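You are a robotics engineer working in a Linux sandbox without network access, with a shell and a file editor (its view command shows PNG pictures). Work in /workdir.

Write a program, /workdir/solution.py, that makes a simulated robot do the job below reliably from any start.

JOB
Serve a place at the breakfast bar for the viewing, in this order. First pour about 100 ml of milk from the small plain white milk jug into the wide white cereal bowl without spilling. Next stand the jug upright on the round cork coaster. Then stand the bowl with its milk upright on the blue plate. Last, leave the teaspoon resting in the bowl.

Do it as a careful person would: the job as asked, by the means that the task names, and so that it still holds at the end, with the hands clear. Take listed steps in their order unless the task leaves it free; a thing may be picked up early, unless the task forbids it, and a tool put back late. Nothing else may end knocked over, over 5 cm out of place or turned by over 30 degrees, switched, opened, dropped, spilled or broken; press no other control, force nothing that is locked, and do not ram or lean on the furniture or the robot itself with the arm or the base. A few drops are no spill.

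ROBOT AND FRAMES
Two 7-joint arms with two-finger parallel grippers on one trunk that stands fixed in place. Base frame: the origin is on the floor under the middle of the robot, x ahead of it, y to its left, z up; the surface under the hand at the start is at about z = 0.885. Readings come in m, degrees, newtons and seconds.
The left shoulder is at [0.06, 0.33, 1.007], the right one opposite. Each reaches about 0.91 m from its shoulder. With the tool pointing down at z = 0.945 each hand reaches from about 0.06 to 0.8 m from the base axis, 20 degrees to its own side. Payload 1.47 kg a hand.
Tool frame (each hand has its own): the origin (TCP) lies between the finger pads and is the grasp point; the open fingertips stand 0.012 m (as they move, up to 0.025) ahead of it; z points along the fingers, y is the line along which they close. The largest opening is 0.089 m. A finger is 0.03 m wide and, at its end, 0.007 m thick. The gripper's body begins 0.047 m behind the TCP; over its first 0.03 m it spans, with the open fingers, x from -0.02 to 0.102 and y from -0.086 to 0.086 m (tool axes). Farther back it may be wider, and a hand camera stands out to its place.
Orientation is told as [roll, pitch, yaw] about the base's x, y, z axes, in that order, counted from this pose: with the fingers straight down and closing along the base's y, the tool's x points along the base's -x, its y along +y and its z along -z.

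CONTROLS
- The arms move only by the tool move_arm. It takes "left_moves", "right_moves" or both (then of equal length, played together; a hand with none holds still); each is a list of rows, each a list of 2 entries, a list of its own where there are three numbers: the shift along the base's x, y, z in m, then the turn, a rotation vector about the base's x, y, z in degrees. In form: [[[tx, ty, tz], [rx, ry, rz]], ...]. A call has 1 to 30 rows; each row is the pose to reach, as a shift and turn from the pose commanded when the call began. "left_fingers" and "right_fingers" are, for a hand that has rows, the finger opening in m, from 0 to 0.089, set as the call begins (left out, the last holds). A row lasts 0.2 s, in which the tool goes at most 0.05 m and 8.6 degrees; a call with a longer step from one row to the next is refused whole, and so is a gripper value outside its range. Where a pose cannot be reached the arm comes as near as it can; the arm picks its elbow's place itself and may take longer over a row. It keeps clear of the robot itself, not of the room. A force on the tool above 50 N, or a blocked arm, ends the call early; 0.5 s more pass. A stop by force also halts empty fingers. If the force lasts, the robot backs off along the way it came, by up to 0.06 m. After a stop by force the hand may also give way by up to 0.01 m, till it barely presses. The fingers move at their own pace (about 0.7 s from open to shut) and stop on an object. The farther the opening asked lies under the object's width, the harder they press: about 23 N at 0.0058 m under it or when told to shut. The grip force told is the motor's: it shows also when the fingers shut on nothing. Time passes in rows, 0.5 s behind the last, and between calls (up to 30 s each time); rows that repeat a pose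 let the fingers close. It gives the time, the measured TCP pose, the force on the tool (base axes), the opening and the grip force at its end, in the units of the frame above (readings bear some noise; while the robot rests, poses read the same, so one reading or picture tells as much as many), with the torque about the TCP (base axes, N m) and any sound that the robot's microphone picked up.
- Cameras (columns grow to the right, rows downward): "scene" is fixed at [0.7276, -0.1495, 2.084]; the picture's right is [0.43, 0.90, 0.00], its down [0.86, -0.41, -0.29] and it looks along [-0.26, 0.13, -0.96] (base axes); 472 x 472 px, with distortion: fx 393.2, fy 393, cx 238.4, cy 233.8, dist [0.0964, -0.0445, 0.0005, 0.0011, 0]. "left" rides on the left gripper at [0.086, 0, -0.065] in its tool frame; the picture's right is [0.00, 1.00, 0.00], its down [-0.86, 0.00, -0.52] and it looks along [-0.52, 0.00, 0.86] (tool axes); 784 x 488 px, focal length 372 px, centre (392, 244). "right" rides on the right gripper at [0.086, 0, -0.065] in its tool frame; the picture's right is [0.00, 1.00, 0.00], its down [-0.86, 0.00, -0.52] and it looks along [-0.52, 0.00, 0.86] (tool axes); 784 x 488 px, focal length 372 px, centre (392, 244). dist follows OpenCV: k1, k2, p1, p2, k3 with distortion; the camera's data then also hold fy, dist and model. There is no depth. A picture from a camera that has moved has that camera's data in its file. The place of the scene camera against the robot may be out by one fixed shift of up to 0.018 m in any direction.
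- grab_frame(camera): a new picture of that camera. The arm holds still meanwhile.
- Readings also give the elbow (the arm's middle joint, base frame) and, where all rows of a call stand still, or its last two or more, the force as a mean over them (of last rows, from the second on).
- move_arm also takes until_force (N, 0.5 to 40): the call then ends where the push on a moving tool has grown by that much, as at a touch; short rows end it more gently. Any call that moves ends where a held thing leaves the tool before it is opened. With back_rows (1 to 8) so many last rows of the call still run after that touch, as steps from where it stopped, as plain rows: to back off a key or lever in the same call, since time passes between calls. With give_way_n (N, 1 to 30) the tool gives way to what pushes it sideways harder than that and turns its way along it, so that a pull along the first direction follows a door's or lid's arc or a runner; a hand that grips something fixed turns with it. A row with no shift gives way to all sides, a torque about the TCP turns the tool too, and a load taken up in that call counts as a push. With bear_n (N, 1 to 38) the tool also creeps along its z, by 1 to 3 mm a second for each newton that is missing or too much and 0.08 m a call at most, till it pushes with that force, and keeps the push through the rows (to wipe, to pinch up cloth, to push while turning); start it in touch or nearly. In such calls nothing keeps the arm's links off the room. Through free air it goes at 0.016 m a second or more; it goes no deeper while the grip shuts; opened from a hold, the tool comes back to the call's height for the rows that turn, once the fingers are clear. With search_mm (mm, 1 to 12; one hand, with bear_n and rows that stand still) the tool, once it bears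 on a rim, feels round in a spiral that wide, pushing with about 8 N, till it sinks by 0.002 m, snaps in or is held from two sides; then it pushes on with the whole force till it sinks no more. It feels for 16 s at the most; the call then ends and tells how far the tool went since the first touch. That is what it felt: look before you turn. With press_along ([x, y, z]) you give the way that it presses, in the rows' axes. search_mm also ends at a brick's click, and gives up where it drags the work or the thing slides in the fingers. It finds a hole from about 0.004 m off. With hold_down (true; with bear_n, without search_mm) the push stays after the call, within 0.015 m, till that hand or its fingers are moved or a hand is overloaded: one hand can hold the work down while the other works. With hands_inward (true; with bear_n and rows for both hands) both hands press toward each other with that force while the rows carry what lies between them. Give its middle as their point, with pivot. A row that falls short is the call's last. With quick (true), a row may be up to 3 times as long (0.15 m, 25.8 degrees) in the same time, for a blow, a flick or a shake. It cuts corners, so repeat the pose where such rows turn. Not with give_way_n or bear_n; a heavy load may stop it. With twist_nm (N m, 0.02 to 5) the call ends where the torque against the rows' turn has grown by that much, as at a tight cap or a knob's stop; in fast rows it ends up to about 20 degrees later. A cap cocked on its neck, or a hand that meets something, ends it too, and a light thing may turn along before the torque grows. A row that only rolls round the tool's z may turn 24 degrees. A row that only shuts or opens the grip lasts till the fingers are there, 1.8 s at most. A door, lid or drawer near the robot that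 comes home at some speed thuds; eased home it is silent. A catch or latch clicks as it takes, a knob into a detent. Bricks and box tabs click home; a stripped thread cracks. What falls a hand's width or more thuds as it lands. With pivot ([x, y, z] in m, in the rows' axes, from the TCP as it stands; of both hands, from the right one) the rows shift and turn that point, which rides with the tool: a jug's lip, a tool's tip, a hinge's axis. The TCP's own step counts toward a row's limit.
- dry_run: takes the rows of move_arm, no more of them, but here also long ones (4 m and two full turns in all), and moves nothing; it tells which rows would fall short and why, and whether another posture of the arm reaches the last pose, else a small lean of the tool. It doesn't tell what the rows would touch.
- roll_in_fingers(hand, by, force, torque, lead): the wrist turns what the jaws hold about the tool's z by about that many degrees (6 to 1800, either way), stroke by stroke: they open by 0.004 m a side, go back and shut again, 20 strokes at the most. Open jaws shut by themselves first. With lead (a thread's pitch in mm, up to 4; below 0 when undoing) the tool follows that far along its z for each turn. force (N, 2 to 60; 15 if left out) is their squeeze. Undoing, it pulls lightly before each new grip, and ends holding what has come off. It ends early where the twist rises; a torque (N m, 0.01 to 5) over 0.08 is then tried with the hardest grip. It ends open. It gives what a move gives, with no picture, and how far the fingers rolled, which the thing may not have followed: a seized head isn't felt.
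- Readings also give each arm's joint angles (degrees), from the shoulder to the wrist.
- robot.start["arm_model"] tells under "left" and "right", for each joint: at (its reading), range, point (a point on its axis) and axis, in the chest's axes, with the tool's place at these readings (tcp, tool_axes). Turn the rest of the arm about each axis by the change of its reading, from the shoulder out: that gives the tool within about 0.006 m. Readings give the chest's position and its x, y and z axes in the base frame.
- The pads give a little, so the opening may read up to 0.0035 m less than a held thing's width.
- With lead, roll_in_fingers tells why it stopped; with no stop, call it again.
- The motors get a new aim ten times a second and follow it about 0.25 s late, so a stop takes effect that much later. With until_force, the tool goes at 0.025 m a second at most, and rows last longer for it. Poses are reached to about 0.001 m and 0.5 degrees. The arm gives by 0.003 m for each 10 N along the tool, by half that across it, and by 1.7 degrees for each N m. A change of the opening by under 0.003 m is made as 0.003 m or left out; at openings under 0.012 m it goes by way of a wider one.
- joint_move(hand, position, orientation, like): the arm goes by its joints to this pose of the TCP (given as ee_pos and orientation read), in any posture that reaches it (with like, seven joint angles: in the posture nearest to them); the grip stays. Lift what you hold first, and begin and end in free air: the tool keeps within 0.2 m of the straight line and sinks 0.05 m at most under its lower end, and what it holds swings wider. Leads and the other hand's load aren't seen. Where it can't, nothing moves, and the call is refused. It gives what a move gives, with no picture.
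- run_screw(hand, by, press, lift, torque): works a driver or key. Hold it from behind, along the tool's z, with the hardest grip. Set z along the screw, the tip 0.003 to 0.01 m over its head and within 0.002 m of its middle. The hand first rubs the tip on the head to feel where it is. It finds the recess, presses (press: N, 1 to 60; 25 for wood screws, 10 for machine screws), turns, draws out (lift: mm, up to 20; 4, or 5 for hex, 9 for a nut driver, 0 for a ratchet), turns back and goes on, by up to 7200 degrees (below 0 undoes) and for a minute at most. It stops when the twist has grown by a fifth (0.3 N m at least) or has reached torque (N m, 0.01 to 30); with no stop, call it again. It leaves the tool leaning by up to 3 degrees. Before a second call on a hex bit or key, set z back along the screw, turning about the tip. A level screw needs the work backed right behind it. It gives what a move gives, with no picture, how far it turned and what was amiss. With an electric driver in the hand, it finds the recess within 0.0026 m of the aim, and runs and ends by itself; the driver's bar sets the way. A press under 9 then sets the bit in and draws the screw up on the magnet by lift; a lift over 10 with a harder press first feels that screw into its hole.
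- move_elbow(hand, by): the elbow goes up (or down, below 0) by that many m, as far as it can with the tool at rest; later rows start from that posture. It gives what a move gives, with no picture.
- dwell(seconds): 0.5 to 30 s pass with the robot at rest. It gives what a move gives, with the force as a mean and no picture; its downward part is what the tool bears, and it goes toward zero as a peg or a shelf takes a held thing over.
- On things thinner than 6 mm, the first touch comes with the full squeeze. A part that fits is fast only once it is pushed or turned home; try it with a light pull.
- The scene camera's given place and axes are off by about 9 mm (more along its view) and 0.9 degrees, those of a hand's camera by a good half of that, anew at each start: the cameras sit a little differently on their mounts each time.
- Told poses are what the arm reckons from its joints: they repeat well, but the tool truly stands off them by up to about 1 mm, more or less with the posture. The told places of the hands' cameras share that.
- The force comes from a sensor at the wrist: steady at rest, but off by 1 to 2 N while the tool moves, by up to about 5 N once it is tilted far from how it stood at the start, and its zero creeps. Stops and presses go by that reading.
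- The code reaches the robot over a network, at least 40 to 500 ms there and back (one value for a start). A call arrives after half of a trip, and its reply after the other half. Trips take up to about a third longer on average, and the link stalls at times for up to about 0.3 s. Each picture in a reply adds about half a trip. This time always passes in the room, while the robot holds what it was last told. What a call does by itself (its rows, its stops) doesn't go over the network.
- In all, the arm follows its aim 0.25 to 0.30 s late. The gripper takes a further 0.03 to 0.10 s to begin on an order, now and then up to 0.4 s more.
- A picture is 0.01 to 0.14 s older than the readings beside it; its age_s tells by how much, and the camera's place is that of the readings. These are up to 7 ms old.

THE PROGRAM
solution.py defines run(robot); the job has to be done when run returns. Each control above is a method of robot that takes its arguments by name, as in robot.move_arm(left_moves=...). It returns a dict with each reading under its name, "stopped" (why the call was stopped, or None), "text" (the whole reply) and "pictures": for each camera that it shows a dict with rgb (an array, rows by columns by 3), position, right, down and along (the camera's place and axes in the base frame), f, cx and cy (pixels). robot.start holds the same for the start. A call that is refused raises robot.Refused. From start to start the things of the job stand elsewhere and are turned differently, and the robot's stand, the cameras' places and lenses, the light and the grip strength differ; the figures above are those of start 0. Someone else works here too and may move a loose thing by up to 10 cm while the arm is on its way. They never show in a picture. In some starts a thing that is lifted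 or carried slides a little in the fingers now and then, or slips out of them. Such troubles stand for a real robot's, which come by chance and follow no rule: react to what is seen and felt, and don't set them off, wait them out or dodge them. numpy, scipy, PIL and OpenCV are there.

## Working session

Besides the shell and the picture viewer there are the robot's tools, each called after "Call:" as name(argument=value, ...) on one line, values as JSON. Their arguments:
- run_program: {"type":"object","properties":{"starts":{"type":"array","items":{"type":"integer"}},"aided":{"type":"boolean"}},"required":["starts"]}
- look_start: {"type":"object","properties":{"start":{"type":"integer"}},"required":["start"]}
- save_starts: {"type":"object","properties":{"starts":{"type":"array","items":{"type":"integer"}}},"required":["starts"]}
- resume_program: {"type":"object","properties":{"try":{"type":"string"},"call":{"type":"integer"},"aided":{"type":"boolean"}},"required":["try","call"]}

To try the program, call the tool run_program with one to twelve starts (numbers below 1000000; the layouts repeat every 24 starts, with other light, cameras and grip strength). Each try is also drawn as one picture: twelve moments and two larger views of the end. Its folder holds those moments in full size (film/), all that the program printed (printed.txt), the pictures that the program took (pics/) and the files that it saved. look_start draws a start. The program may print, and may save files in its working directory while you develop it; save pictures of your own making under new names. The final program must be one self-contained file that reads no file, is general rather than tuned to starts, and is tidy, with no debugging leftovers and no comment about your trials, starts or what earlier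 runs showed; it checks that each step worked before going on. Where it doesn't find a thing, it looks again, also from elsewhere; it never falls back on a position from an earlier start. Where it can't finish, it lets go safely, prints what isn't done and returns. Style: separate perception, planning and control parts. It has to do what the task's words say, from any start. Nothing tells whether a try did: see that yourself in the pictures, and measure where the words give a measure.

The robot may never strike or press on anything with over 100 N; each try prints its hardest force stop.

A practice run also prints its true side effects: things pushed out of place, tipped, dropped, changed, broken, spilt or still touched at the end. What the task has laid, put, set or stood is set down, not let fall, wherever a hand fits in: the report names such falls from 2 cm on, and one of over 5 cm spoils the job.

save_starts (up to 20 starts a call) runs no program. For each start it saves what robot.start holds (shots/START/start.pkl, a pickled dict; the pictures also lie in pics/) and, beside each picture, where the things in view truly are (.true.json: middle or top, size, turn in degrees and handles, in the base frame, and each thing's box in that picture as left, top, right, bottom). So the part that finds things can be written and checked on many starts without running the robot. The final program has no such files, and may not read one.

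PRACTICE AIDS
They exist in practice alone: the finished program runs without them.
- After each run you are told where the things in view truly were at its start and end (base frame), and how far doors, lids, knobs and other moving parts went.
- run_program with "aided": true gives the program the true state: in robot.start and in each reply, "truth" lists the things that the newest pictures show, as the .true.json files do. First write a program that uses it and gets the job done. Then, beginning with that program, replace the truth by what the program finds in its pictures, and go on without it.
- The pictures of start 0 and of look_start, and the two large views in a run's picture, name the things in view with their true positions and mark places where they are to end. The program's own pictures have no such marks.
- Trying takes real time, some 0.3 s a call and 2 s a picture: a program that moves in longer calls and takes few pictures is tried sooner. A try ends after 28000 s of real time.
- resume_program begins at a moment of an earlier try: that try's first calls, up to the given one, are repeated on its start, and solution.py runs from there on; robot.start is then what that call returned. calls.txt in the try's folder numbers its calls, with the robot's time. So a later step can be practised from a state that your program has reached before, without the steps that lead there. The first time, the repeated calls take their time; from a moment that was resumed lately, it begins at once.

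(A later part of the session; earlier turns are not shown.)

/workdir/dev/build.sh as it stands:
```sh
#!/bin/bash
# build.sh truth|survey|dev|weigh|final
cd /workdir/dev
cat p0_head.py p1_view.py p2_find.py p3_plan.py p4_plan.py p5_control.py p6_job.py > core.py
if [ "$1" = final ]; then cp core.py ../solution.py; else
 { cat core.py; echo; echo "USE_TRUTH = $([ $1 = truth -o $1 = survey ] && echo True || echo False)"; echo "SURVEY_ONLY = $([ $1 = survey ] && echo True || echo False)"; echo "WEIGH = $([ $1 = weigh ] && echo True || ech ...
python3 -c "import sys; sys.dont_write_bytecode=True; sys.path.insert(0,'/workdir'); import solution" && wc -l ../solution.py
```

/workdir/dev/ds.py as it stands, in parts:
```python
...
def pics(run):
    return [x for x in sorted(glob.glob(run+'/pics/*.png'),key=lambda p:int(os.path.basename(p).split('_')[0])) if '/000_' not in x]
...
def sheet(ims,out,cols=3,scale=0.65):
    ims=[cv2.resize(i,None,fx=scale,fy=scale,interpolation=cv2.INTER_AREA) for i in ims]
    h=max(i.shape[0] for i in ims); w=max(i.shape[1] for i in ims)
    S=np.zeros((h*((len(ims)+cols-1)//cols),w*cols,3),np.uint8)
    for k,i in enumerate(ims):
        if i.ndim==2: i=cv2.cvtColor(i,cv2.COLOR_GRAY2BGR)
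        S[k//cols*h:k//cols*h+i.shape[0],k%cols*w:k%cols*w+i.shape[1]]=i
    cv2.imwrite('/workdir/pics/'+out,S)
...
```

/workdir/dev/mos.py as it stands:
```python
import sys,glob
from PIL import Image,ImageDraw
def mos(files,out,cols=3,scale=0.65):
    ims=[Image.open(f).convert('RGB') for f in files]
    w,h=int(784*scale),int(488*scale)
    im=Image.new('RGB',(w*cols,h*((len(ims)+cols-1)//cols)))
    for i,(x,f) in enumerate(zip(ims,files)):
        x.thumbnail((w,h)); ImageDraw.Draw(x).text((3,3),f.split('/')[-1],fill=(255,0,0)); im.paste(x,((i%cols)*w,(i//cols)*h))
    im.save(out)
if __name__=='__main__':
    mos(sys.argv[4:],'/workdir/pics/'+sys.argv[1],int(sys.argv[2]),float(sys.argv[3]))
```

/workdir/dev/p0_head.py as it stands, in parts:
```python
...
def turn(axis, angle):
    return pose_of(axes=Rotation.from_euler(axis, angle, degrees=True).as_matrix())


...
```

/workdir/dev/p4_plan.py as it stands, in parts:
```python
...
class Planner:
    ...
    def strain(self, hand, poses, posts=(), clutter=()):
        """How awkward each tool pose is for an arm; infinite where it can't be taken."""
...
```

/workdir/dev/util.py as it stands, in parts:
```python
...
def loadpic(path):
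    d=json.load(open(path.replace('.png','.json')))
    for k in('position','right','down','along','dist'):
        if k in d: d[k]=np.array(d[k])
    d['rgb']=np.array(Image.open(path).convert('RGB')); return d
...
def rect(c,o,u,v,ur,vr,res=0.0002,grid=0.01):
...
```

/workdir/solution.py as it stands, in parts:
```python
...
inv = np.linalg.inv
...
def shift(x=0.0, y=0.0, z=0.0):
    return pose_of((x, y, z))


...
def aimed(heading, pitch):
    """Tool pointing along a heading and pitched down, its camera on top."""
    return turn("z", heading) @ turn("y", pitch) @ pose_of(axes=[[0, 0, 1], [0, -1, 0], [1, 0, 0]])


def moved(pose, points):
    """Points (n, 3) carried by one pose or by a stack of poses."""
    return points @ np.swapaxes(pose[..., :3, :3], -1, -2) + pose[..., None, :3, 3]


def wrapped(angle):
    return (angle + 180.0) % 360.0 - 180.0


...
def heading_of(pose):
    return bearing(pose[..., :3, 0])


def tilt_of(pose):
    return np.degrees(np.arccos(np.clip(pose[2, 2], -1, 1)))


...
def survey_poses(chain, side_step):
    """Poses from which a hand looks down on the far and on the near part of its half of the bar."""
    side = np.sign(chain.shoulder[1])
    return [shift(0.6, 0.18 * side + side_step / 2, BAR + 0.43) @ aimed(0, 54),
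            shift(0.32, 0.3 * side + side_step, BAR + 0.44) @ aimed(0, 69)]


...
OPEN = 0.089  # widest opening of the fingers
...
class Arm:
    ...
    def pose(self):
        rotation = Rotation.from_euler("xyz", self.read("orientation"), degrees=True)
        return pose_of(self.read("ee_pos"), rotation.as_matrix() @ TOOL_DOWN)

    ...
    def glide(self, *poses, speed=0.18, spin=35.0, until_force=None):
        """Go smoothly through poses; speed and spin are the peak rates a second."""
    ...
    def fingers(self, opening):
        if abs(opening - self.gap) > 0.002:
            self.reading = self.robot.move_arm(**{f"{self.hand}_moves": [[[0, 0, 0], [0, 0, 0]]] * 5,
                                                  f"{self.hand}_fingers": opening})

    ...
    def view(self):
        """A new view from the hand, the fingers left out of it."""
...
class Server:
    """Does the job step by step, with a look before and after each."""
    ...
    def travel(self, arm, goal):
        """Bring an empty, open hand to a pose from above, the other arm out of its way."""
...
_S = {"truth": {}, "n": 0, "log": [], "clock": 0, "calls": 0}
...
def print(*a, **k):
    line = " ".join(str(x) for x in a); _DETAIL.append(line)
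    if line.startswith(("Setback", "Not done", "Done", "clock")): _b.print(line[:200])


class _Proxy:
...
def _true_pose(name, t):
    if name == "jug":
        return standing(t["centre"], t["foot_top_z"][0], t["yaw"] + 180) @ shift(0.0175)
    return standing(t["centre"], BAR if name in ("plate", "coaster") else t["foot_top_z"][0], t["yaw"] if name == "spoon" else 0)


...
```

```bash
cd /workdir/runs; grep -v -E "close jug|plate:|coaster:|spoon:|bowl:" 020_start61/detail.txt | cut -c1-170 | head -110; echo; grep -v -E "close jug|plate:|coaster:|spoon:|bowl:" 020_start64/detail.txt | cut -c1-170| head -30
```

```text
   [10] pic1 jug:  (0.7746,0.0472,0.885) h-19 s0.91 d203 err [-0.9  2.9  0.1] -0
   [10] pic3 jug:  (0.7780,0.0438,0.885) h-21 s0.86 d207 err [ 2.4 -0.5  0.1] -2
   map 57 556
[10] t=19 PLAN jug right pitch 50 skew 30 goal (0.4072,-0.1446,0.968) h-30
   [13] pic5 jug:  (0.7756,0.0447,0.885) h-18 s0.86 d3 err [0.  0.4 0.4] 1
   [15] pic6 jug:  (0.7753,0.0443,0.886) h-19 s0.88 d0 err [-0.2  0.   0.9] -0
   [21] shut gap 0.0689 force 27.6 F [2.0, -0.7, 1.9] z 0.9583
   [22] way 0.54/0.41 foot mm [26 25 30 53 53 53 53 35 54 72 93 83]
   STOPPED stopped in row 9 (right hand): the held thing left the tool; the commanded pose is now the measured one
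Setback: stopped in row 9 (right hand): the held thing left the tool; the commanded pose is now the measured one
[28] t=66 PLAN jug right pitch 50 skew 0 goal (0.4257,-0.2846,0.968) h45
   [32] pic9 jug:  (0.7210,0.0358,0.885) h12 s0.90 d59 err [0.9 0.1 0.2] -0
[32] t=72 PLAN jug right pitch 50 skew 0 goal (0.4257,-0.2846,0.968) h45
   [36] pic10 jug:  (0.7209,0.0354,0.885) h12 s0.87 d0 err [ 0.8 -0.3  0.4] 0
   [38] pic11 jug:  (0.7200,0.0357,0.886) h12 s0.85 d1 err [-0.2  0.1  0.9] -0
   [44] shut gap 0.0691 force 27.9 F [-0.3, 0.1, 0.0] z 0.9574
   [45] way 0.66/0.43 foot mm [26 31 31 25 25 25 25 27 75 93 93 83]
   [48] GAP ('jug', 0.0691) -> 0.0617
   pic14 held jug tilt 3/0 off [ 7.  6. -4.] gap 0.0617
   pic14 MILK None [0.0115 0.1414]
[49] t=106 PLAN jug right pitch 50 skew -0 stop (0.6300,-0.0200,0.885) h30
   [49] way 0.56/0.33 foot mm [94 94 94 80 43 25 25 25 25 25 25 25]
   [52] GAP ('jug', 0.0617) -> 0.0607
   [54] release jug dz 5.7 gap 0.0607
[57] t=130 PLAN jug right pitch 50 skew 0 goal (0.4231,-0.2820,0.969) h45
   [61] pic15 jug:  (0.6415,-0.0140,0.885) h19 s0.84 d13 err [-0.   0.3  0.2] 0
   [63] pic16 jug:  (0.6412,-0.0143,0.886) h20 s0.90 d0 err [-0.3 -0.   0.6] 1
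   [69] shut gap 0.0691 force 28.1 F [-0.4, -0.2, 0.0] z 0.9573
   [70] way 0.57/0.35 foot mm [26 25 25 25 25 25 25 54 94 94 94 84]
   [73] GAP ('jug', 0.0691) -> 0.0665
   pic19 held jug tilt 3/0 off [ 3.  2. -5.] gap 0.0665
   pic19 MILK None [0.0115 0.1407]
   [77] GAP ('jug', 0.0665) -> 0.066
   [79] GAP ('jug', 0.066) -> 0.0648
   [81] GAP ('jug', 0.0648) -> 0.0643
   [82] TIP to rest 125 weighed 29
   pic20 held jug tilt 25/0 off [  9.   9. -25.] gap 0.0643
   pic20 MILK None [0.0115 0.1209]
[83] t=180 PLAN jug right pitch 50 skew 0 stop (0.6500,0.0400,0.885) h30
   [83] way 0.73/0.40 foot mm [96 96 50 25 25 25 25 25 25 25 25 25]
   [86] GAP ('jug', 0.0643) -> 0.0631
   [87] release jug dz 3.5 gap 0.0631
[90] t=206 PLAN jug right pitch 50 skew 0 goal (0.4226,-0.2832,0.971) h45
   [94] pic21 jug:  (0.6770,0.0577,0.885) h28 s0.91 d32 err [0.4 1.8 0.2] 1
[94] t=212 PLAN jug right pitch 50 skew 0 goal (0.4226,-0.2832,0.971) h45
   [98] pic22 jug:  (0.6777,0.0563,0.885) h27 s0.83 d2 err [1.1 0.4 0.3] 0
   [100] pic23 jug:  (0.6766,0.0565,0.886) h28 s0.89 d1 err [0.  0.6 0.8] 1
   [106] shut gap 0.0689 force 27.4 F [0.5, -0.7, 0.6] z 0.9582
   [107] way 0.65/0.42 foot mm [26 25 25 25 25 25 25 50 96 96 96 86]
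   [110] GAP ('jug', 0.0689) -> 0.0672
   pic26 held jug tilt 3/0 off [ 2.  2. -5.] gap 0.0672
   pic26 MILK None [0.0115 0.1354]
   [114] GAP ('jug', 0.0672) -> 0.066
   [116] GAP ('jug', 0.066) -> 0.0655
   [119] TIP to rest 115 weighed -5
   pic27 held jug tilt 29/0 off [  9.   8. -28.] gap 0.0653
   pic27 MILK None [0.0115 0.1243]
   [127] GAP ('jug', 0.0653) -> 0.0648
   [128] TIP to rest 44 weighed 15
   pic28 held jug tilt 38/0 off [ 12.  12. -33.] gap 0.0648
   pic28 MILK None [0.0115 0.1249]
   [132] GAP ('jug', 0.0648) -> 0.0629
   [134] GAP ('jug', 0.0629) -> 0.0595
   [137] TIP to rest -13 weighed -5
   pic29 held jug tilt 62/0 off [ 24.  24. -33.] gap 0.0593
   pic29 MILK None [0.0115 0.1231]
[138] t=300 PLAN jug right pitch 50 skew 0 stop (0.6500,0.0400,0.885) h30
   [138] way 0.73/0.40 foot mm [96 96 50 25 25 25 25 25 25 25 25 25]
   STOPPED stopped in row 8 (right hand): the held thing left the tool; the commanded pose is now the measured one
Setback: stopped in row 8 (right hand): the held thing left the tool; the commanded pose is now the measured one
    309.2 heard: crash
[144] t=314 PLAN jug right pitch 50 skew 0 goal (0.4221,-0.2842,0.971) h45
   [147] pic30 jug: MISS (0.4754,-0.2538,0.885) h-55 s0.33 d52 err [-1468.1 29156.2 60929. ] -55
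   [150] pic31 jug: MISS (0.4895,-0.2294,0.885) h-42 s0.49 d80 err [-1454.  29180.6 60928.9] -42
Setback: the jug isn't where it should be
Setback: can't find the jug
[184] t=405 PLAN jug right pitch 50 skew 0 goal (0.4221,-0.2842,0.971) h45
   [187] pic47 jug: MISS (0.4719,-0.2527,0.885) h-59 s0.27 d52 err [-1471.6 29157.3 60929. ] -59
   [190] pic48 jug: MISS (0.4885,-0.2284,0.885) h162 s0.48 d81 err [-1455.  29181.6 60928.9] 162
Setback: the jug isn't where it should be
Setback: can't find the jug
Not done: pour the milk into the bowl
Not done: stand the jug on the coaster
Not done: stand the bowl on the plate
Not done: leave the spoon in the bowl
clock 494.8 calls 224 pics 63 cpu 125

   [10] pic1 jug:  (0.7922,0.0986,0.885) h174 s0.78 d199 err [ 3.6 -1.6  0. ] 1
   [10] pic3 jug:  (0.7904,0.1052,0.885) h175 s0.75 d196 err [1.8 5.  0.1] 2
   map 63 503
[10] t=23 PLAN jug left pitch 43 skew 180 stop (0.5700,-0.1200,0.885) h135
   [14] pic5 jug:  (0.7903,0.0987,0.885) h175 s0.76 d2 err [ 1.6 -1.4  0.2] 2
   [16] pic6 jug:  (0.7890,0.0996,0.886) h174 s0.80 d2 err [ 0.4 -0.5  0.5] 1
   [22] shut gap 0.0619 force 27.4 F [-0.7, 1.1, -1.1] z 0.9849
   [23] way 0.31/0.30 foot mm [25 25 25 25 25 25 25 25 25 25 25 25]
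   [26] release jug dz 0.2 gap 0.0619
[29] t=84 PLAN jug right pitch 58 skew -30 goal (0.3571,-0.3376,0.968) h75
   [34] pic9 jug:  (0.5709,-0.1176,0.885) h133 s0.77 d3 err [1.1 0.8 0.1] -1
   [36] pic10 jug:  (0.5705,-0.1185,0.886) h133 s0.86 d1 err [ 0.6 -0.1  0.6] -1
   [42] shut gap 0.0711 force 27.7 F [0.0, 0.1, 0.1] z 0.9520
   [43] way 0.43/0.31 foot mm [26 25 25 25 25 25 25 37 60 84 93 83]
   [46] GAP ('jug', 0.0711) -> 0.0609
   pic13 held jug tilt 40/1 off [ 15.  19. -37.] gap 0.0609
   pic13 MILK None [0.0115 0.0574]
[47] t=124 PLAN jug right pitch 58 skew -29 stop (0.7100,0.0000,0.885) h45
   [47] way 0.68/0.49 foot mm [93 57 25 25 25 25 25 25 25 25 25 25]
   [51] release jug dz -0.6 gap 0.0609
[54] t=152 PLAN jug right pitch 58 skew 0 goal (0.3261,-0.3286,0.968) h60
   [58] pic14 jug: MISS (0.6445,-0.1305,0.885) h-83 s0.08 d146 err [ -36.7 -151.9   33. ] -179
   [61] pic15 jug: MISS (0.6000,0.1032,0.885) h-42 s0.27 d151 err [-81.2  81.8  33. ] -138
Setback: the jug isn't where it should be
Setback: can't find the jug
[95] t=255 PLAN jug right pitch 58 skew 0 goal (0.3261,-0.3286,0.968) h60
   [98] pic31 jug: MISS (0.7090,0.0016,0.885) h-94 s0.12 d2 err [ 27.9 -19.8  33. ] 170
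   [101] pic32 jug: MISS (0.5906,0.1440,0.885) h-44 s0.16 d187 err [-90.5 122.6  33. ] -140
Setback: the jug isn't where it should be
Setback: can't find the jug
```

```bash
cd /workdir/runs; P=($(ls 020_start64/pics/*.png | grep -v /000_)); Q=($(ls 020_start61/pics/*.png | grep -v /000_)); python3 ../dev/mos.py a.png 3 0.65 ${P[11]} ${P[12]} ${Q[12]} ${Q[13]} ${Q[18]} ${Q[19]}; cat ../dev/ex5.py; cat ../dev/exlib.py | head -50; ls 006_start9/pics | head -40
```

```text
def run(robot):
    robot.start.update(MODEL9) if 'arm_model' not in robot.start else None
    robot.start.update(robot.dwell(seconds=0.5))
    R=_Proxy(robot); S=Server(R); arm=S.arms[HAND]; S.parked={'left','right'}-{HAND}
    def jug():
        R.grab_frame(camera=HAND); return _S['truth'].get('milk jug')
    G=shift(-BACK,0,H)@aimed(0,PITCH)
    def rep(tag):
        t=jug(); c=np.array(t['centre']); L=moved(G@inv(arm.pose),c[None])[0]-(-0.0175,0,0.05)
        _b.print(f"{tag} t{_S['clock']:.0f} gap {arm.gap:.4f} d {(L*1000).round(0)} tilt {t['tilt']}/{tilt_of(arm.pose@inv(G)):.0f}")
    for trial in range(5):
        t=jug()
        if t['tilt']>5: break
        J=_true_pose('jug',t)
        if not trial: S.travel(arm,J@G@shift(z=-0.1))
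        arm.glide(J@G@shift(z=-0.05)); arm.glide(J@G,until_force=3)
        arm.fingers(0.0); P0=arm.pose; rep('shut'); gap=arm.gap; n=0
        try:
            arm.glide(shift(z=0.025)@P0,speed=0.05)
            for k in range(24):
                arm.glide(shift(-0.1*(k%2),0,0.07)@P0@turn('y',0 if k%4!=3 else 0))
                if abs(arm.gap-gap)>0.0005:
                    rep(f' move{k}'); gap=arm.gap; n+=1
                    arm.glide(shift(z=0.07)@P0); Q=arm.pose
                    arm.glide(Q@turn('y',-28)); rep('   tilted'); arm.glide(Q); 
                    if n==2 or gap<0.0635: break
            arm.glide(shift(z=0.06)@P0); rep(' before down'); arm.glide(shift(z=-0.01)@P0,until_force=3)
        except Setback as e: _b.print('SETBACK',e); rep('end')
        arm.fingers(OPEN); arm.glide(arm.pose@shift(z=-0.09))
def pitchR(az,pitch):
    a,p=np.radians([az,pitch])
    z=np.array([np.cos(a)*np.cos(p),np.sin(a)*np.cos(p),-np.sin(p)]); x=np.array([np.cos(a)*np.sin(p),np.sin(a)*np.sin(p),np.cos(p)])
    return np.c_[x,np.cross(z,x),z]
def T_(p,R=np.eye(3)):
    T=np.eye(4); T[:3,:3]=R; T[:3,3]=p; return T
def Rz(a): return Rot.from_euler('z',a,degrees=True).as_matrix()
def Ry(a): return Rot.from_euler('y',a,degrees=True).as_matrix()
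inv=np.linalg.inv
class X:
    def __init__(s,robot):
        s.r=robot; s.last=robot.start
        s.ch={h:Chain(robot.start,h) for h in('left','right')} if 'arm_model' in robot.start else None
        s.T={t['name']:t for t in robot.start.get('truth',[])}
    def up(s,r):
        if 'left_ee_pos' in r: s.last=r
        for t in r.get('truth',[]):
            if 'size' in t: s.T[t['name']]=t
        if r.get('stopped'): print('STOPPED',r['stopped'])
        for l in r['text'].split('\n'):
            if 'sound' in l or 'heard' in l: print(l)
        return r
    def pose(s,h): return T_(s.last[h+'_ee_pos'],rpy2R(s.last[h+'_orientation']))
    def jm(s,h,T,seed=None):
        qq,ok=s.ch[h].ik(T[:3,3],T[:3,:3],np.radians(s.last[h+'_joint angles'] if seed is None else seed))
        return s.up(s.r.joint_move(hand=h,position=T[:3,3].tolist(),orientation=R2rpy(T[:3,:3]).tolist(),**({'like':np.degrees(qq).tolist()} if ok else {})))
    def rows(s,h,Ts,**k):
        A=s.pose(h)
        rows=[[(T[:3,3]-A[:3,3]).tolist(),Rot.from_matrix(T[:3,:3]@A[:3,:3].T).as_rotvec(degrees=True).tolist()] for T in Ts]
        if 'g' in k: k[h+'_fingers']=k.pop('g')
        return s.up(s.r.move_arm(**{h+'_moves':rows},**k))
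    def go(s,h,B,v=0.1,w=20,**k):
        A=s.pose(h); d=B[:3,3]-A[:3,3]; rv=Rot.from_matrix(B[:3,:3]@A[:3,:3].T).as_rotvec()
        n=int(min(30,max(3,np.ceil(1.57*max(np.linalg.norm(d)/v,np.degrees(np.linalg.norm(rv))/w)/0.2))))
        u=(1-np.cos(np.pi*np.arange(1,n+1)/n))/2
        return s.rows(h,[T_(A[:3,3]+d*t,Rot.from_rotvec(rv*t).as_matrix()@A[:3,:3]) for t in u],**k)
    def grip(s,h,g,n=5):
        r=s.up(s.r.move_arm(**{h+'_moves':[[[0,0,0],[0,0,0]]]*n,h+'_fingers':g})); return r[h+'_finger_gap'],r[h+'_finger_force']
    def weigh(s,h,t=0.6):
        r=s.up(s.r.dwell(seconds=t)); return r[h+'_mean force'],r[h+'_ft_torque'],r[h+'_finger_gap'],r['clock']
    def pic(s,c): return s.up(s.r.grab_frame(camera=c))
000_left.json
000_left.png
000_right.json
000_right.png
000_scene.json
000_scene.png
004_right.json
004_right.png
006_right.json
006_right.png
032_right.json
032_right.png
036_right.json
036_right.png
039_right.json
039_right.png
046_right.json
046_right.png
047_left.json
047_left.png
051_left.json
051_left.png
056_right.json
056_right.png
060_right.json
060_right.png
064_left.json
064_left.png
068_right.json
068_right.png
072_right.json
072_right.png
076_left.json
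076_left.png
080_right.json
080_right.png
084_right.json
084_right.png
088_left.json
088_left.png
```

View /workdir/pics/a.png

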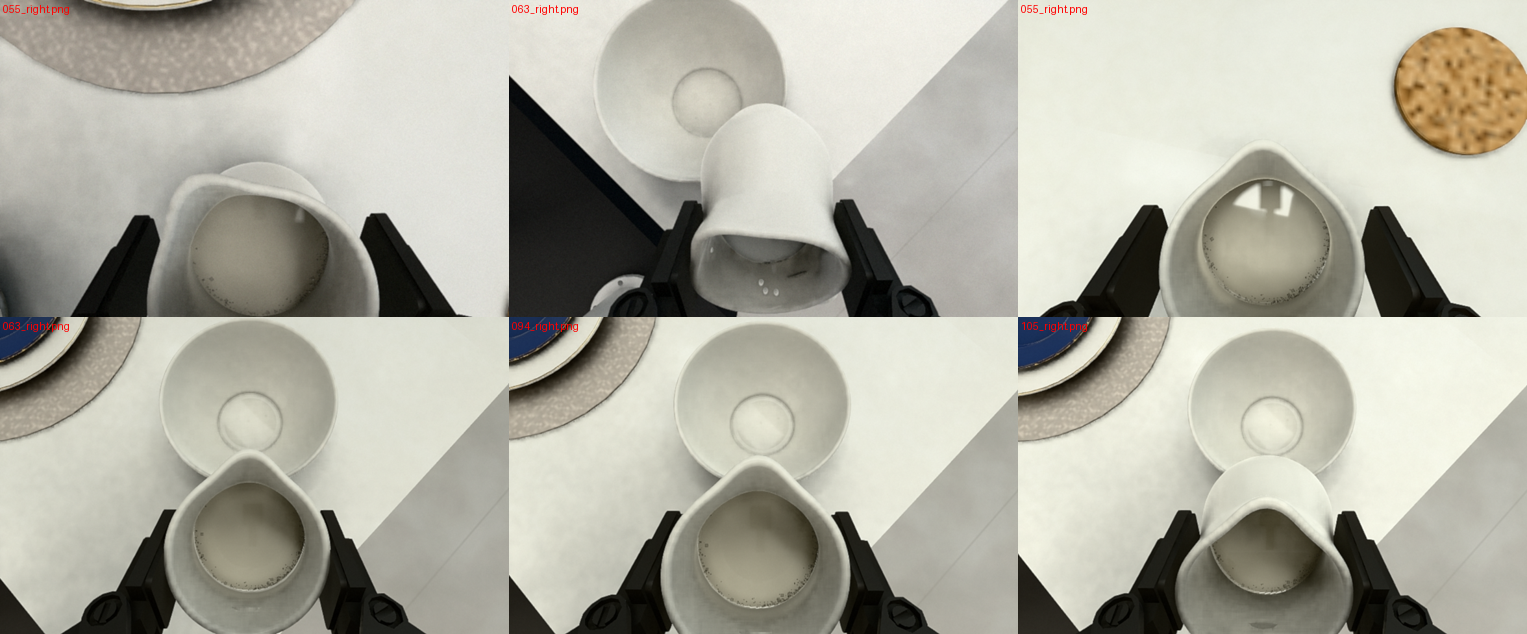

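```bash
cd /workdir/dev; cat > ex8.py <<'EOF'

def run(robot):
    R=_Proxy(robot); S=Server(R); arm=S.arms['right']
    S.travel(arm,survey_poses(arm.chain,0)[0]); arm.view()
    J=_true_pose('jug',_S['truth']['milk jug']); _b.print(J, arm.mount)
    G=shift(-0.05,0,0.06)@aimed(90,18)
    S.travel(arm,J@G@shift(z=-0.16)); v=arm.view()
    arm.glide(J@shift(-0.03,0,0.045)@aimed(90,14)@shift(z=-0.10)); v2=arm.view()
    _pk.dump((J,v.camera,v2.camera,v.focal,v.centre),open('cam.pkl','wb'))
EOF
./build.sh truth >/dev/null; cat ex8.py >> ../solution.py
```

```text
(no output)
```

Call:
run_program(starts=[61], aided=true)

```text
start 61: the program ran to its end; ended at 16 s after 9 calls; force stops 0; side effects: none; picture: runs/021_start61/film.png
truly, at the start (base frame, m): milk jug middle [0.759, 0.05, 0.935], turned 161.0 degrees; cereal bowl middle [0.505, -0.202, 0.919], turned -145.0 degrees; coaster middle [0.848, -0.086, 0.888], turned -89.0 degrees; side plate middle [0.4, 0.115, 0.903], turned -90.0 degrees; teaspoon middle [0.332, 0.421, 0.892], turned -176.0 degrees; dinner plate middle [0.4, 0.115, 0.899], turned -90.0 degrees; round place mat middle [0.4, 0.115, 0.886], turned -90.0 degrees
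truly, at the end (base frame, m): milk jug middle [0.759, 0.05, 0.935], turned 161.0 degrees; cereal bowl middle [0.505, -0.202, 0.919], turned -145.0 degrees; coaster middle [0.848, -0.086, 0.888], turned -89.0 degrees; side plate middle [0.4, 0.115, 0.903], turned -90.0 degrees; teaspoon middle [0.332, 0.421, 0.892], turned -176.0 degrees; dinner plate middle [0.4, 0.115, 0.899], turned -90.0 degrees; round place mat middle [0.4, 0.115, 0.886], turned -90.0 degrees; tea bag middle [0.78, 0.318, 0.894]; teacup middle [0.645, 0.35, 0.92], turned -110.0 degrees
[[ 0.9455  0.3256  0.      0.7755]
 [-0.3256  0.9455  0.      0.0443]
 [ 0.      0.      1.      0.885 ]
 [ 0.      0.      0.      1.    ]] Sighting(pose=array([[ 1.    ,  0.0045, -0.0017,  0.0014],
       [-0.0044,  1.    ,  0.0053,  0.0006],
       [ 0.0018, -0.0053,  1.    ,  0.0002],
       [ 0.    ,  0.    ,  0.    ,  1.    ]]), score=np.float64(0.9865701012971496))
```

```bash
cd /workdir/dev; python3 - <<'EOF'
from ds import *
from util import rect
J,c1,c2,f,c=pickle.load(open('../runs/021_start61/cam.pkl','rb'))
P=pics('../runs/021_start61'); ims=[]
for p,cam in zip(P[1:],(c1,c2)):
    d=loadpic(p); d.update(position=cam[:3,3],right=cam[:3,0],down=cam[:3,1],along=cam[:3,2])
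    ims.append(rect(d,J[:3,3],J[:3,0],J[:3,2],(-.09,.05),(-.01,.12),0.0002)[...,::-1].copy())
sheet(ims,'a.png',2,1)
EOF
```

```text
(no output)
```

View /workdir/pics/a.png

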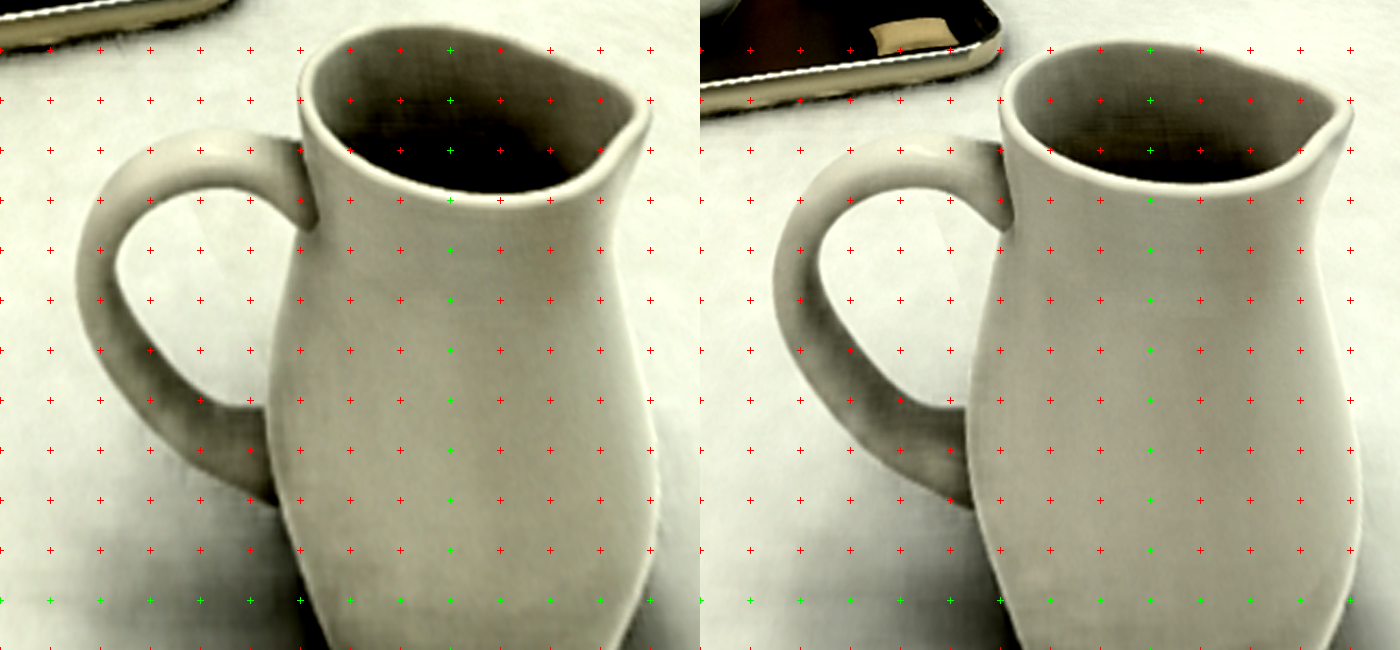

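```bash
cd /workdir/dev; cat > ex9.py <<'EOF'

def run(robot):
    R=_Proxy(robot); S=Server(R); arm=S.arms[HAND]
    def jug():
        R.grab_frame(camera=HAND); return _S['truth'].get('milk jug')
    def rel(t):
        c=np.array(t['centre']); return (moved(G@inv(arm.pose),c[None])[0]-(-0.0175,0,0.05))*1000
    def rep(tag,t=None):
        t=t or jug()
        _b.print(f"{tag} t{_S['clock']:.0f} gap {arm.gap:.4f} d {rel(t).round(0)} tilt {t['tilt']}/{tilt_of(arm.pose@inv(G)):.0f} dyaw {wrapped(t['yaw']+180-heading_of(arm.pose@inv(G))):.0f}")
    S.travel(arm,survey_poses(arm.chain,0)[0])
    for trial in range(TRIALS):
        t=jug()
        if not t or t['tilt']>5: break
        J=_true_pose('jug',t)
        if not trial: S.travel(arm,J@G@shift(z=-0.1)); J0=J
        arm.fingers(OPENING); arm.glide(J@G@shift(z=-0.06)); 
        if arm.glide(J@G,until_force=3): _b.print('touched',((arm.pose-J@G)[:3,3]*1000).round(0))
        arm.fingers(0.0); P0=J0@G; t=jug(); rep('shut',t); last=np.r_[rel(t),t['tilt']]
        try:
            arm.glide(shift(z=0.025)@arm.pose,speed=0.04)
            for k in range(MOVES):
                arm.glide(shift(*np.array(WAY)*(1-k%2),(0.05,0.025)[k%2])@P0,speed=0.12)
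                t=jug(); now=np.r_[rel(t),t['tilt']]
                if np.abs(now-last).max()>1.9: rep(f'  move{k}',t); last=now
            arm.glide(shift(z=-0.01)@P0,until_force=3)
        except Setback as e: _b.print('SETBACK',str(e)[:70]); rep('end')
        arm.fingers(OPENING); arm.glide(arm.pose@shift(z=-0.09)); arm.fingers(OPEN)
EOF
cat > mk.sh <<'EOF'
mk () { ./build.sh truth > /dev/null; { echo "$1"; cat ${2:-ex9.py}; } >> ../solution.py; }
EOF
. ./mk.sh; mk "HAND='right';G=shift(-0.0655,0,0.064)@aimed(90,14);OPENING=0.034;TRIALS=4;MOVES=8;WAY=(-0.12,-0.08)"
```

```text
(no output)
```

Call:
run_program(starts=[61], aided=true)

```text
start 61: the program ran to its end; ended at 55 s after 41 calls; force stops 0; side effects: milk jug tipped; spilled 36 ml or g; milk jug is still touched; something was spilt; picture: runs/022_start61/film.png
truly, at the start (base frame, m): milk jug middle [0.759, 0.05, 0.935], turned 161.0 degrees; cereal bowl middle [0.505, -0.202, 0.919], turned -145.0 degrees; coaster middle [0.848, -0.086, 0.888], turned -89.0 degrees; side plate middle [0.4, 0.115, 0.903], turned -90.0 degrees; teaspoon middle [0.332, 0.421, 0.892], turned -176.0 degrees; dinner plate middle [0.4, 0.115, 0.899], turned -90.0 degrees; round place mat middle [0.4, 0.115, 0.886], turned -90.0 degrees
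truly, at the end (base frame, m): milk jug middle [0.728, -0.042, 0.949], turned 141.0 degrees; cereal bowl middle [0.505, -0.202, 0.919], turned -145.0 degrees; coaster middle [0.848, -0.086, 0.888], turned -89.0 degrees; side plate middle [0.4, 0.115, 0.903], turned -90.0 degrees; teaspoon middle [0.332, 0.421, 0.892], turned -176.0 degrees; dinner plate middle [0.4, 0.115, 0.899], turned -90.0 degrees; round place mat middle [0.4, 0.115, 0.886], turned -90.0 degrees; tea bag middle [0.78, 0.318, 0.894]; teacup middle [0.645, 0.35, 0.92], turned -110.0 degrees
shut t22 gap 0.0156 d [ 2. -0.  0.] tilt 1/1 dyaw 0
  move0 t26 gap 0.0139 d [-2.  0. -5.] tilt 13/0 dyaw -0
```

```bash
cd /workdir/runs; P=($(ls 022_start61/pics/*.png | grep -v /000_)); python3 ../dev/mos.py a.png 3 0.65 ${P[1]} ${P[2]} ${P[9]} ${P[10]} 022_start61/film/10* 022_start61/film/11*; tail -12 022_start61/calls.txt
```

```text
30 41.2 s grab_frame
31 41.5 s dry_run
32 44.1 s move_arm
33 44.2 s grab_frame
34 44.4 s dry_run
35 47.1 s move_arm
36 47.2 s grab_frame
37 48.8 s move_arm
38 50.8 s move_arm
39 52.3 s move_arm
40 54.4 s move_arm
41 54.5 s grab_frame
```

View /workdir/pics/a.png

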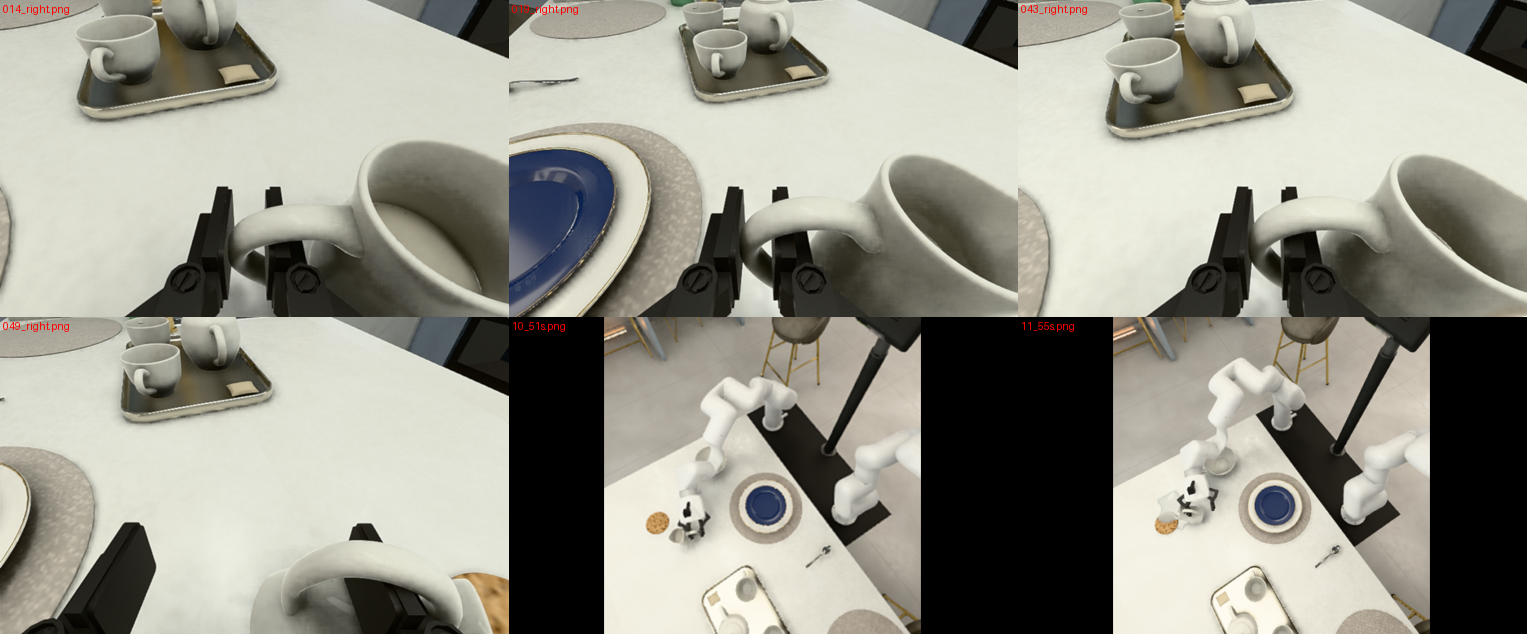

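```bash
cd /workdir/dev; cat > ex10.py <<'EOF'

def run(robot):
    R=_Proxy(robot); S=Server(R); arm=S.arms[HAND]
    def jug():
        R.grab_frame(camera=HAND); return _S['truth'].get('cereal bowl')
    def rel(t):
        c=np.array(t['centre']); return (moved(G@inv(arm.pose),c[None])[0]-(0,0,0.034))*1000
    def rep(tag,t=None):
        t=t or jug()
        _b.print(f"{tag} t{_S['clock']:.0f} gap {arm.gap:.4f} d {rel(t).round(0)} tilt {t['tilt']}/{tilt_of(arm.pose@inv(G)):.0f}")
    S.travel(arm,survey_poses(arm.chain,0)[1])
    for trial in range(TRIALS):
        t=jug()
        if not t or t['tilt']>5: break
        J=_true_pose('bowl',t)
        if not trial:
            hs=np.arange(0,360,15); h=hs[S.planner.strain(HAND,np.array([J@turn('z',h)@G for h in hs])).argmin()]
        J=J@turn('z',h)
        if not trial: S.travel(arm,J@G@shift(z=-0.1)); J0=J
        arm.fingers(OPENING); arm.glide(J@G@shift(z=-0.06)); 
        if arm.glide(J@G,until_force=3): _b.print('touched',((arm.pose-J@G)[:3,3]*1000).round(0))
        arm.fingers(0.0); P0=J0@G; t=jug(); rep('shut',t); last=np.r_[rel(t),t['tilt']]
        try:
            arm.glide(shift(z=0.025)@arm.pose,speed=0.04)
            for k in range(MOVES):
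                arm.glide(shift(*np.array(WAY)*(1-k%2),(0.055,0.04)[k%2])@P0,speed=0.12)
                t=jug(); now=np.r_[rel(t),t['tilt']]
                if np.abs(now-last).max()>1.9: rep(f'  move{k}',t); last=now
            arm.glide(shift(z=-0.01)@P0,until_force=3)
        except Setback as e: _b.print('SETBACK',str(e)[:70]); rep('end')
        arm.fingers(OPENING); arm.glide(arm.pose@shift(z=-0.09)); arm.fingers(OPEN)
EOF
. ./mk.sh; mk "HAND='right';G=bowl_grips()[0][0];OPENING=0.04;TRIALS=4;MOVES=8;WAY=(0.12,0.0)" ex10.py
```

```text
(no output)
```

Call:
run_program(starts=[61,64,52,58], aided=true)

```text
start 61: the program ran to its end; ended at 174 s after 144 calls; force stops 0; side effects: none; picture: runs/023_start61/film.png
truly, at the start (base frame, m): milk jug middle [0.759, 0.05, 0.935], turned 161.0 degrees; cereal bowl middle [0.505, -0.202, 0.919], turned -145.0 degrees; coaster middle [0.848, -0.086, 0.888], turned -89.0 degrees; side plate middle [0.4, 0.115, 0.903], turned -90.0 degrees; teaspoon middle [0.332, 0.421, 0.892], turned -176.0 degrees; dinner plate middle [0.4, 0.115, 0.899], turned -90.0 degrees; round place mat middle [0.4, 0.115, 0.886], turned -90.0 degrees
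truly, at the end (base frame, m): milk jug middle [0.759, 0.05, 0.935], turned 161.0 degrees; cereal bowl middle [0.56, -0.284, 0.919], turned -140.0 degrees; coaster middle [0.848, -0.086, 0.888], turned -89.0 degrees; side plate middle [0.4, 0.115, 0.903], turned -90.0 degrees; teaspoon middle [0.332, 0.421, 0.892], turned -176.0 degrees; dinner plate middle [0.4, 0.115, 0.899], turned -90.0 degrees; round place mat middle [0.4, 0.115, 0.886], turned -90.0 degrees
shut t19 gap 0.0127 d [-1.  1.  1.] tilt 1/0
  move0 t23 gap 0.0127 d [-2.  0. -3.] tilt 2/1
  move6 t40 gap 0.0127 d [-3.  3. -2.] tilt 2/0
shut t60 gap 0.0127 d [-1.  0.  2.] tilt 1/0
  move0 t64 gap 0.0125 d [-2.  2. -0.] tilt 2/0
  move5 t78 gap 0.0120 d [-3.  1. -3.] tilt 2/0
shut t100 gap 0.0125 d [-1.  1. -0.] tilt 1/0
shut t141 gap 0.0000 d [-95.  19.   0.] tilt 0/0
  move0 t146 gap 0.0000 d [-12. 104. -55.] tilt 0/0
  move1 t149 gap 0.0000 d [-98.  19. -41.] tilt 0/0
  move2 t151 gap 0.0000 d [-12. 104. -55.] tilt 0/0
  move3 t154 gap 0.0000 d [-98.  19. -40.] tilt 0/0
  move4 t157 gap 0.0000 d [-11. 104. -55.] tilt 0/0
  move5 t160 gap 0.0000 d [-97.  19. -40.] tilt 0/0
  move6 t162 gap 0.0000 d [-12. 103. -55.] tilt 0/0
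  move7 t165 gap 0.0000 d [-98.  20. -41.] tilt 0/0

start 64: the program ran to its end; ended at 214 s after 143 calls; force stops 0; side effects: none; picture: runs/023_start64/film.png
truly, at the start (base frame, m): milk jug middle [0.806, 0.098, 0.935], turned -7.0 degrees; cereal bowl middle [0.385, -0.228, 0.919], turned 62.0 degrees; coaster middle [0.797, -0.139, 0.888], turned -139.0 degrees; side plate middle [0.45, 0.115, 0.903], turned -90.0 degrees; teaspoon middle [0.441, 0.41, 0.892], turned 27.0 degrees; round place mat middle [0.45, 0.805, 0.887], turned -90.0 degrees; tap lever middle [0.74, 0.694, 0.966], turned to 0.0 degrees (shut 0.0, open 50.0); teacup middle [0.695, 0.56, 0.92], turned 110.0 degrees; washing-up liquid pump middle [0.688, 0.88, 1.043], slid to -0.0 (shut 0.0, open 0.013); washing-up liquid bottle middle [0.675, 0.88, 0.946], turned -90.0 degrees; teapot lid middle [0.81, 0.453, 0.992], turned -90.0 degrees; teacup middle [0.695, 0.35, 0.92], turned -110.0 degrees; tea tray middle [0.76, 0.455, 0.893], turned -90.0 degrees; teapot middle [0.81, 0.455, 0.936], turned -90.0 degrees; tea bag middle [0.831, 0.595, 0.894]
truly, at the end (base frame, m): milk jug middle [0.806, 0.098, 0.935], turned -7.0 degrees; cereal bowl middle [0.385, -0.229, 0.919], turned 64.0 degrees; coaster middle [0.797, -0.139, 0.888], turned -139.0 degrees; side plate middle [0.45, 0.115, 0.903], turned -90.0 degrees; teaspoon middle [0.441, 0.41, 0.892], turned 27.0 degrees; dinner plate middle [0.45, 0.115, 0.899], turned -90.0 degrees; round place mat middle [0.45, 0.115, 0.886], turned -90.0 degrees
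truly, parts that move: tap lever turns from 0 (shut) to 50 (open) degrees: 0 at the start, 0 to 0 on the way, 0 at the end; washing-up liquid pump slides from 0 (shut) to 13 (open) mm: -0 at the start, -0 to -0 on the way, -0 at the end
shut t23 gap 0.0000 d [-53.  -0.   1.] tilt 0/0
  move0 t28 gap 0.0000 d [ 33.  86. -54.] tilt 0/0
  move1 t32 gap 0.0000 d [-54.   1. -40.] tilt 0/0
  move2 t35 gap 0.0000 d [ 31.  85. -55.] tilt 0/0
  move3 t39 gap 0.0000 d [-53.  -0. -41.] tilt 0/0
  move4 t43 gap 0.0000 d [ 33.  85. -55.] tilt 0/0
  move5 t46 gap 0.0000 d [-54.   2. -40.] tilt 0/0
  move6 t50 gap 0.0000 d [ 32.  86. -55.] tilt 0/0
  move7 t53 gap 0.0000 d [-53.   0. -40.] tilt 0/0
shut t73 gap 0.0119 d [-1.  2.  0.] tilt 1/0
  move4 t92 gap 0.0116 d [-2.  0. -5.] tilt 1/0
shut t123 gap 0.0116 d [-1.  0.  1.] tilt 1/0
  move0 t128 gap 0.0116 d [-2.  0. -4.] tilt 1/0
shut t173 gap 0.0116 d [-1.  0.  1.] tilt 0/0

start 52: the program ran to its end; ended at 201 s after 144 calls; force stops 0; side effects: none; picture: runs/023_start52/film.png
truly, at the start (base frame, m): milk jug middle [0.934, -0.22, 0.935], turned 41.0 degrees; cereal bowl middle [0.327, -0.018, 0.919], turned -178.0 degrees; coaster middle [0.636, -0.266, 0.888], turned -64.0 degrees; side plate middle [0.647, 0.152, 0.903], turned -135.0 degrees; teaspoon middle [0.74, 0.46, 0.892], turned -170.0 degrees
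truly, at the end (base frame, m): milk jug middle [0.934, -0.22, 0.935], turned 41.0 degrees; cereal bowl middle [0.33, -0.018, 0.919], turned 175.0 degrees; coaster middle [0.636, -0.266, 0.888], turned -64.0 degrees; side plate middle [0.647, 0.152, 0.903], turned -135.0 degrees; teaspoon middle [0.74, 0.46, 0.892], turned -170.0 degrees
shut t22 gap 0.0128 d [-1.  0.  1.] tilt 1/1
  move3 t38 gap 0.0125 d [-3. -3. -1.] tilt 2/0
shut t70 gap 0.0125 d [-1. -1.  0.] tilt 1/0
  move2 t82 gap 0.0119 d [-2. -0. -3.] tilt 1/0
shut t117 gap 0.0116 d [-1. -0.  0.] tilt 0/0
  move0 t122 gap 0.0220 d [ 23.  -0. -40.] tilt 34/0
  move1 t126 gap 0.0116 d [-3.  0. -4.] tilt 1/0
shut t164 gap 0.0116 d [-0. -1.  0.] tilt 0/0
  move4 t182 gap 0.0116 d [-2.  0. -4.] tilt 1/0

start 58: the program ran to its end; ended at 190 s after 144 calls; force stops 0; side effects: none; picture: runs/023_start58/film.png
truly, at the start (base frame, m): milk jug middle [0.848, -0.151, 0.935], turned -66.0 degrees; cereal bowl middle [0.336, -0.338, 0.919], turned 130.0 degrees; coaster middle [0.791, 0.001, 0.888], turned -92.0 degrees; side plate middle [0.4, 0.065, 0.903], turned -90.0 degrees; teaspoon middle [0.427, 0.317, 0.892], turned -107.0 degrees; dinner plate middle [0.4, 0.065, 0.899], turned -90.0 degrees; round place mat middle [0.4, 0.065, 0.886], turned -90.0 degrees
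truly, at the end (base frame, m): milk jug middle [0.848, -0.151, 0.935], turned -66.0 degrees; cereal bowl middle [0.336, -0.34, 0.919], turned 129.0 degrees; coaster middle [0.791, 0.001, 0.888], turned -92.0 degrees; side plate middle [0.4, 0.065, 0.903], turned -90.0 degrees; teaspoon middle [0.427, 0.317, 0.892], turned -107.0 degrees; dinner plate middle [0.4, 0.065, 0.899], turned -90.0 degrees; round place mat middle [0.4, 0.065, 0.886], turned -90.0 degrees
shut t20 gap 0.0125 d [-1.  0.  1.] tilt 1/0
  move6 t44 gap 0.0125 d [-3.  1. -1.] tilt 2/0
shut t64 gap 0.0127 d [-1.  1.  1.] tilt 1/0
shut t109 gap 0.0125 d [-1.  1.  2.] tilt 1/0
shut t154 gap 0.0127 d [-1.  0.  1.] tilt 1/0
```

```bash
cd /workdir/dev; cat > ex9.py <<'EOF'

def run(robot):
    R=_Proxy(robot); S=Server(R); arm=S.arms[HAND]
    def jug():
        R.grab_frame(camera=HAND); return _S['truth'].get('milk jug')
    def rel(t):
        c=np.array(t['centre']); return (moved(G@inv(arm.pose),c[None])[0]-(-0.0175,0,0.05))*1000
    def rep(tag,t=None):
        t=t or jug()
        _b.print(f"{tag} g{arm.gap*1000:.1f} d{rel(t).round(0)} tilt {t['tilt']}/{tilt_of(arm.pose@inv(G)):.0f} y{wrapped(t['yaw']+180-heading_of(arm.pose@inv(G))):.0f}".replace('.',"",0),end=' |')
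    S.travel(arm,survey_poses(arm.chain,0)[0])
    for trial,(roll,pitch) in enumerate(TRIALS):
        G=shift(-0.0655,0,0.063)@turn('y',-roll)@aimed(90,pitch)
        t=jug()
        if not t or t['tilt']>5: break
        J=_true_pose('jug',t)
        if not trial: S.travel(arm,J@G@shift(z=-0.1)); J0=J
        _b.print(f'\nroll {roll} pitch {pitch}',end=' ')
        arm.glide(J@G@shift(z=-0.06)); arm.fingers(OPENING); 
        t=jug(); J=_true_pose('jug',t); arm.glide(J@G@shift(z=-0.055))
        if arm.glide(J@G,until_force=2): _b.print('touched',((arm.pose-J@G)[:3,3]*1000).round(0))
        rep('in')
        arm.fingers(0.0); P0=J0@G; t=jug(); rep('shut',t); last=np.r_[rel(t),t['tilt']]
        try:
            arm.glide(shift(z=0.025)@arm.pose,speed=0.04)
            for k in range(-1,MOVES):
                if k>=0: arm.glide(shift(*np.array(WAY)*(1-k%2),(0.06,0.03)[k%2])@P0,speed=0.12)
                t=jug(); now=np.r_[rel(t),t['tilt']]
                if np.abs(now-last).max()>1.9: rep(f' m{k}',t); last=now
            arm.glide(shift(z=-0.01)@P0,until_force=3)
        except Setback as e: _b.print('SETBACK',str(e)[:70]); rep('end')
        arm.fingers(OPENING); arm.glide(P0,speed=0.03); rep('open'); arm.glide(arm.pose@shift(z=-0.06),speed=0.05); arm.fingers(OPEN)
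EOF
. ./mk.sh; mk "HAND='right';OPENING=0.034;TRIALS=[(13,15),(22,15),(0,15),(13,24),(22,24),(30,15)];MOVES=4;WAY=(-0.12,-0.08)"
```

```text
(no output)
```

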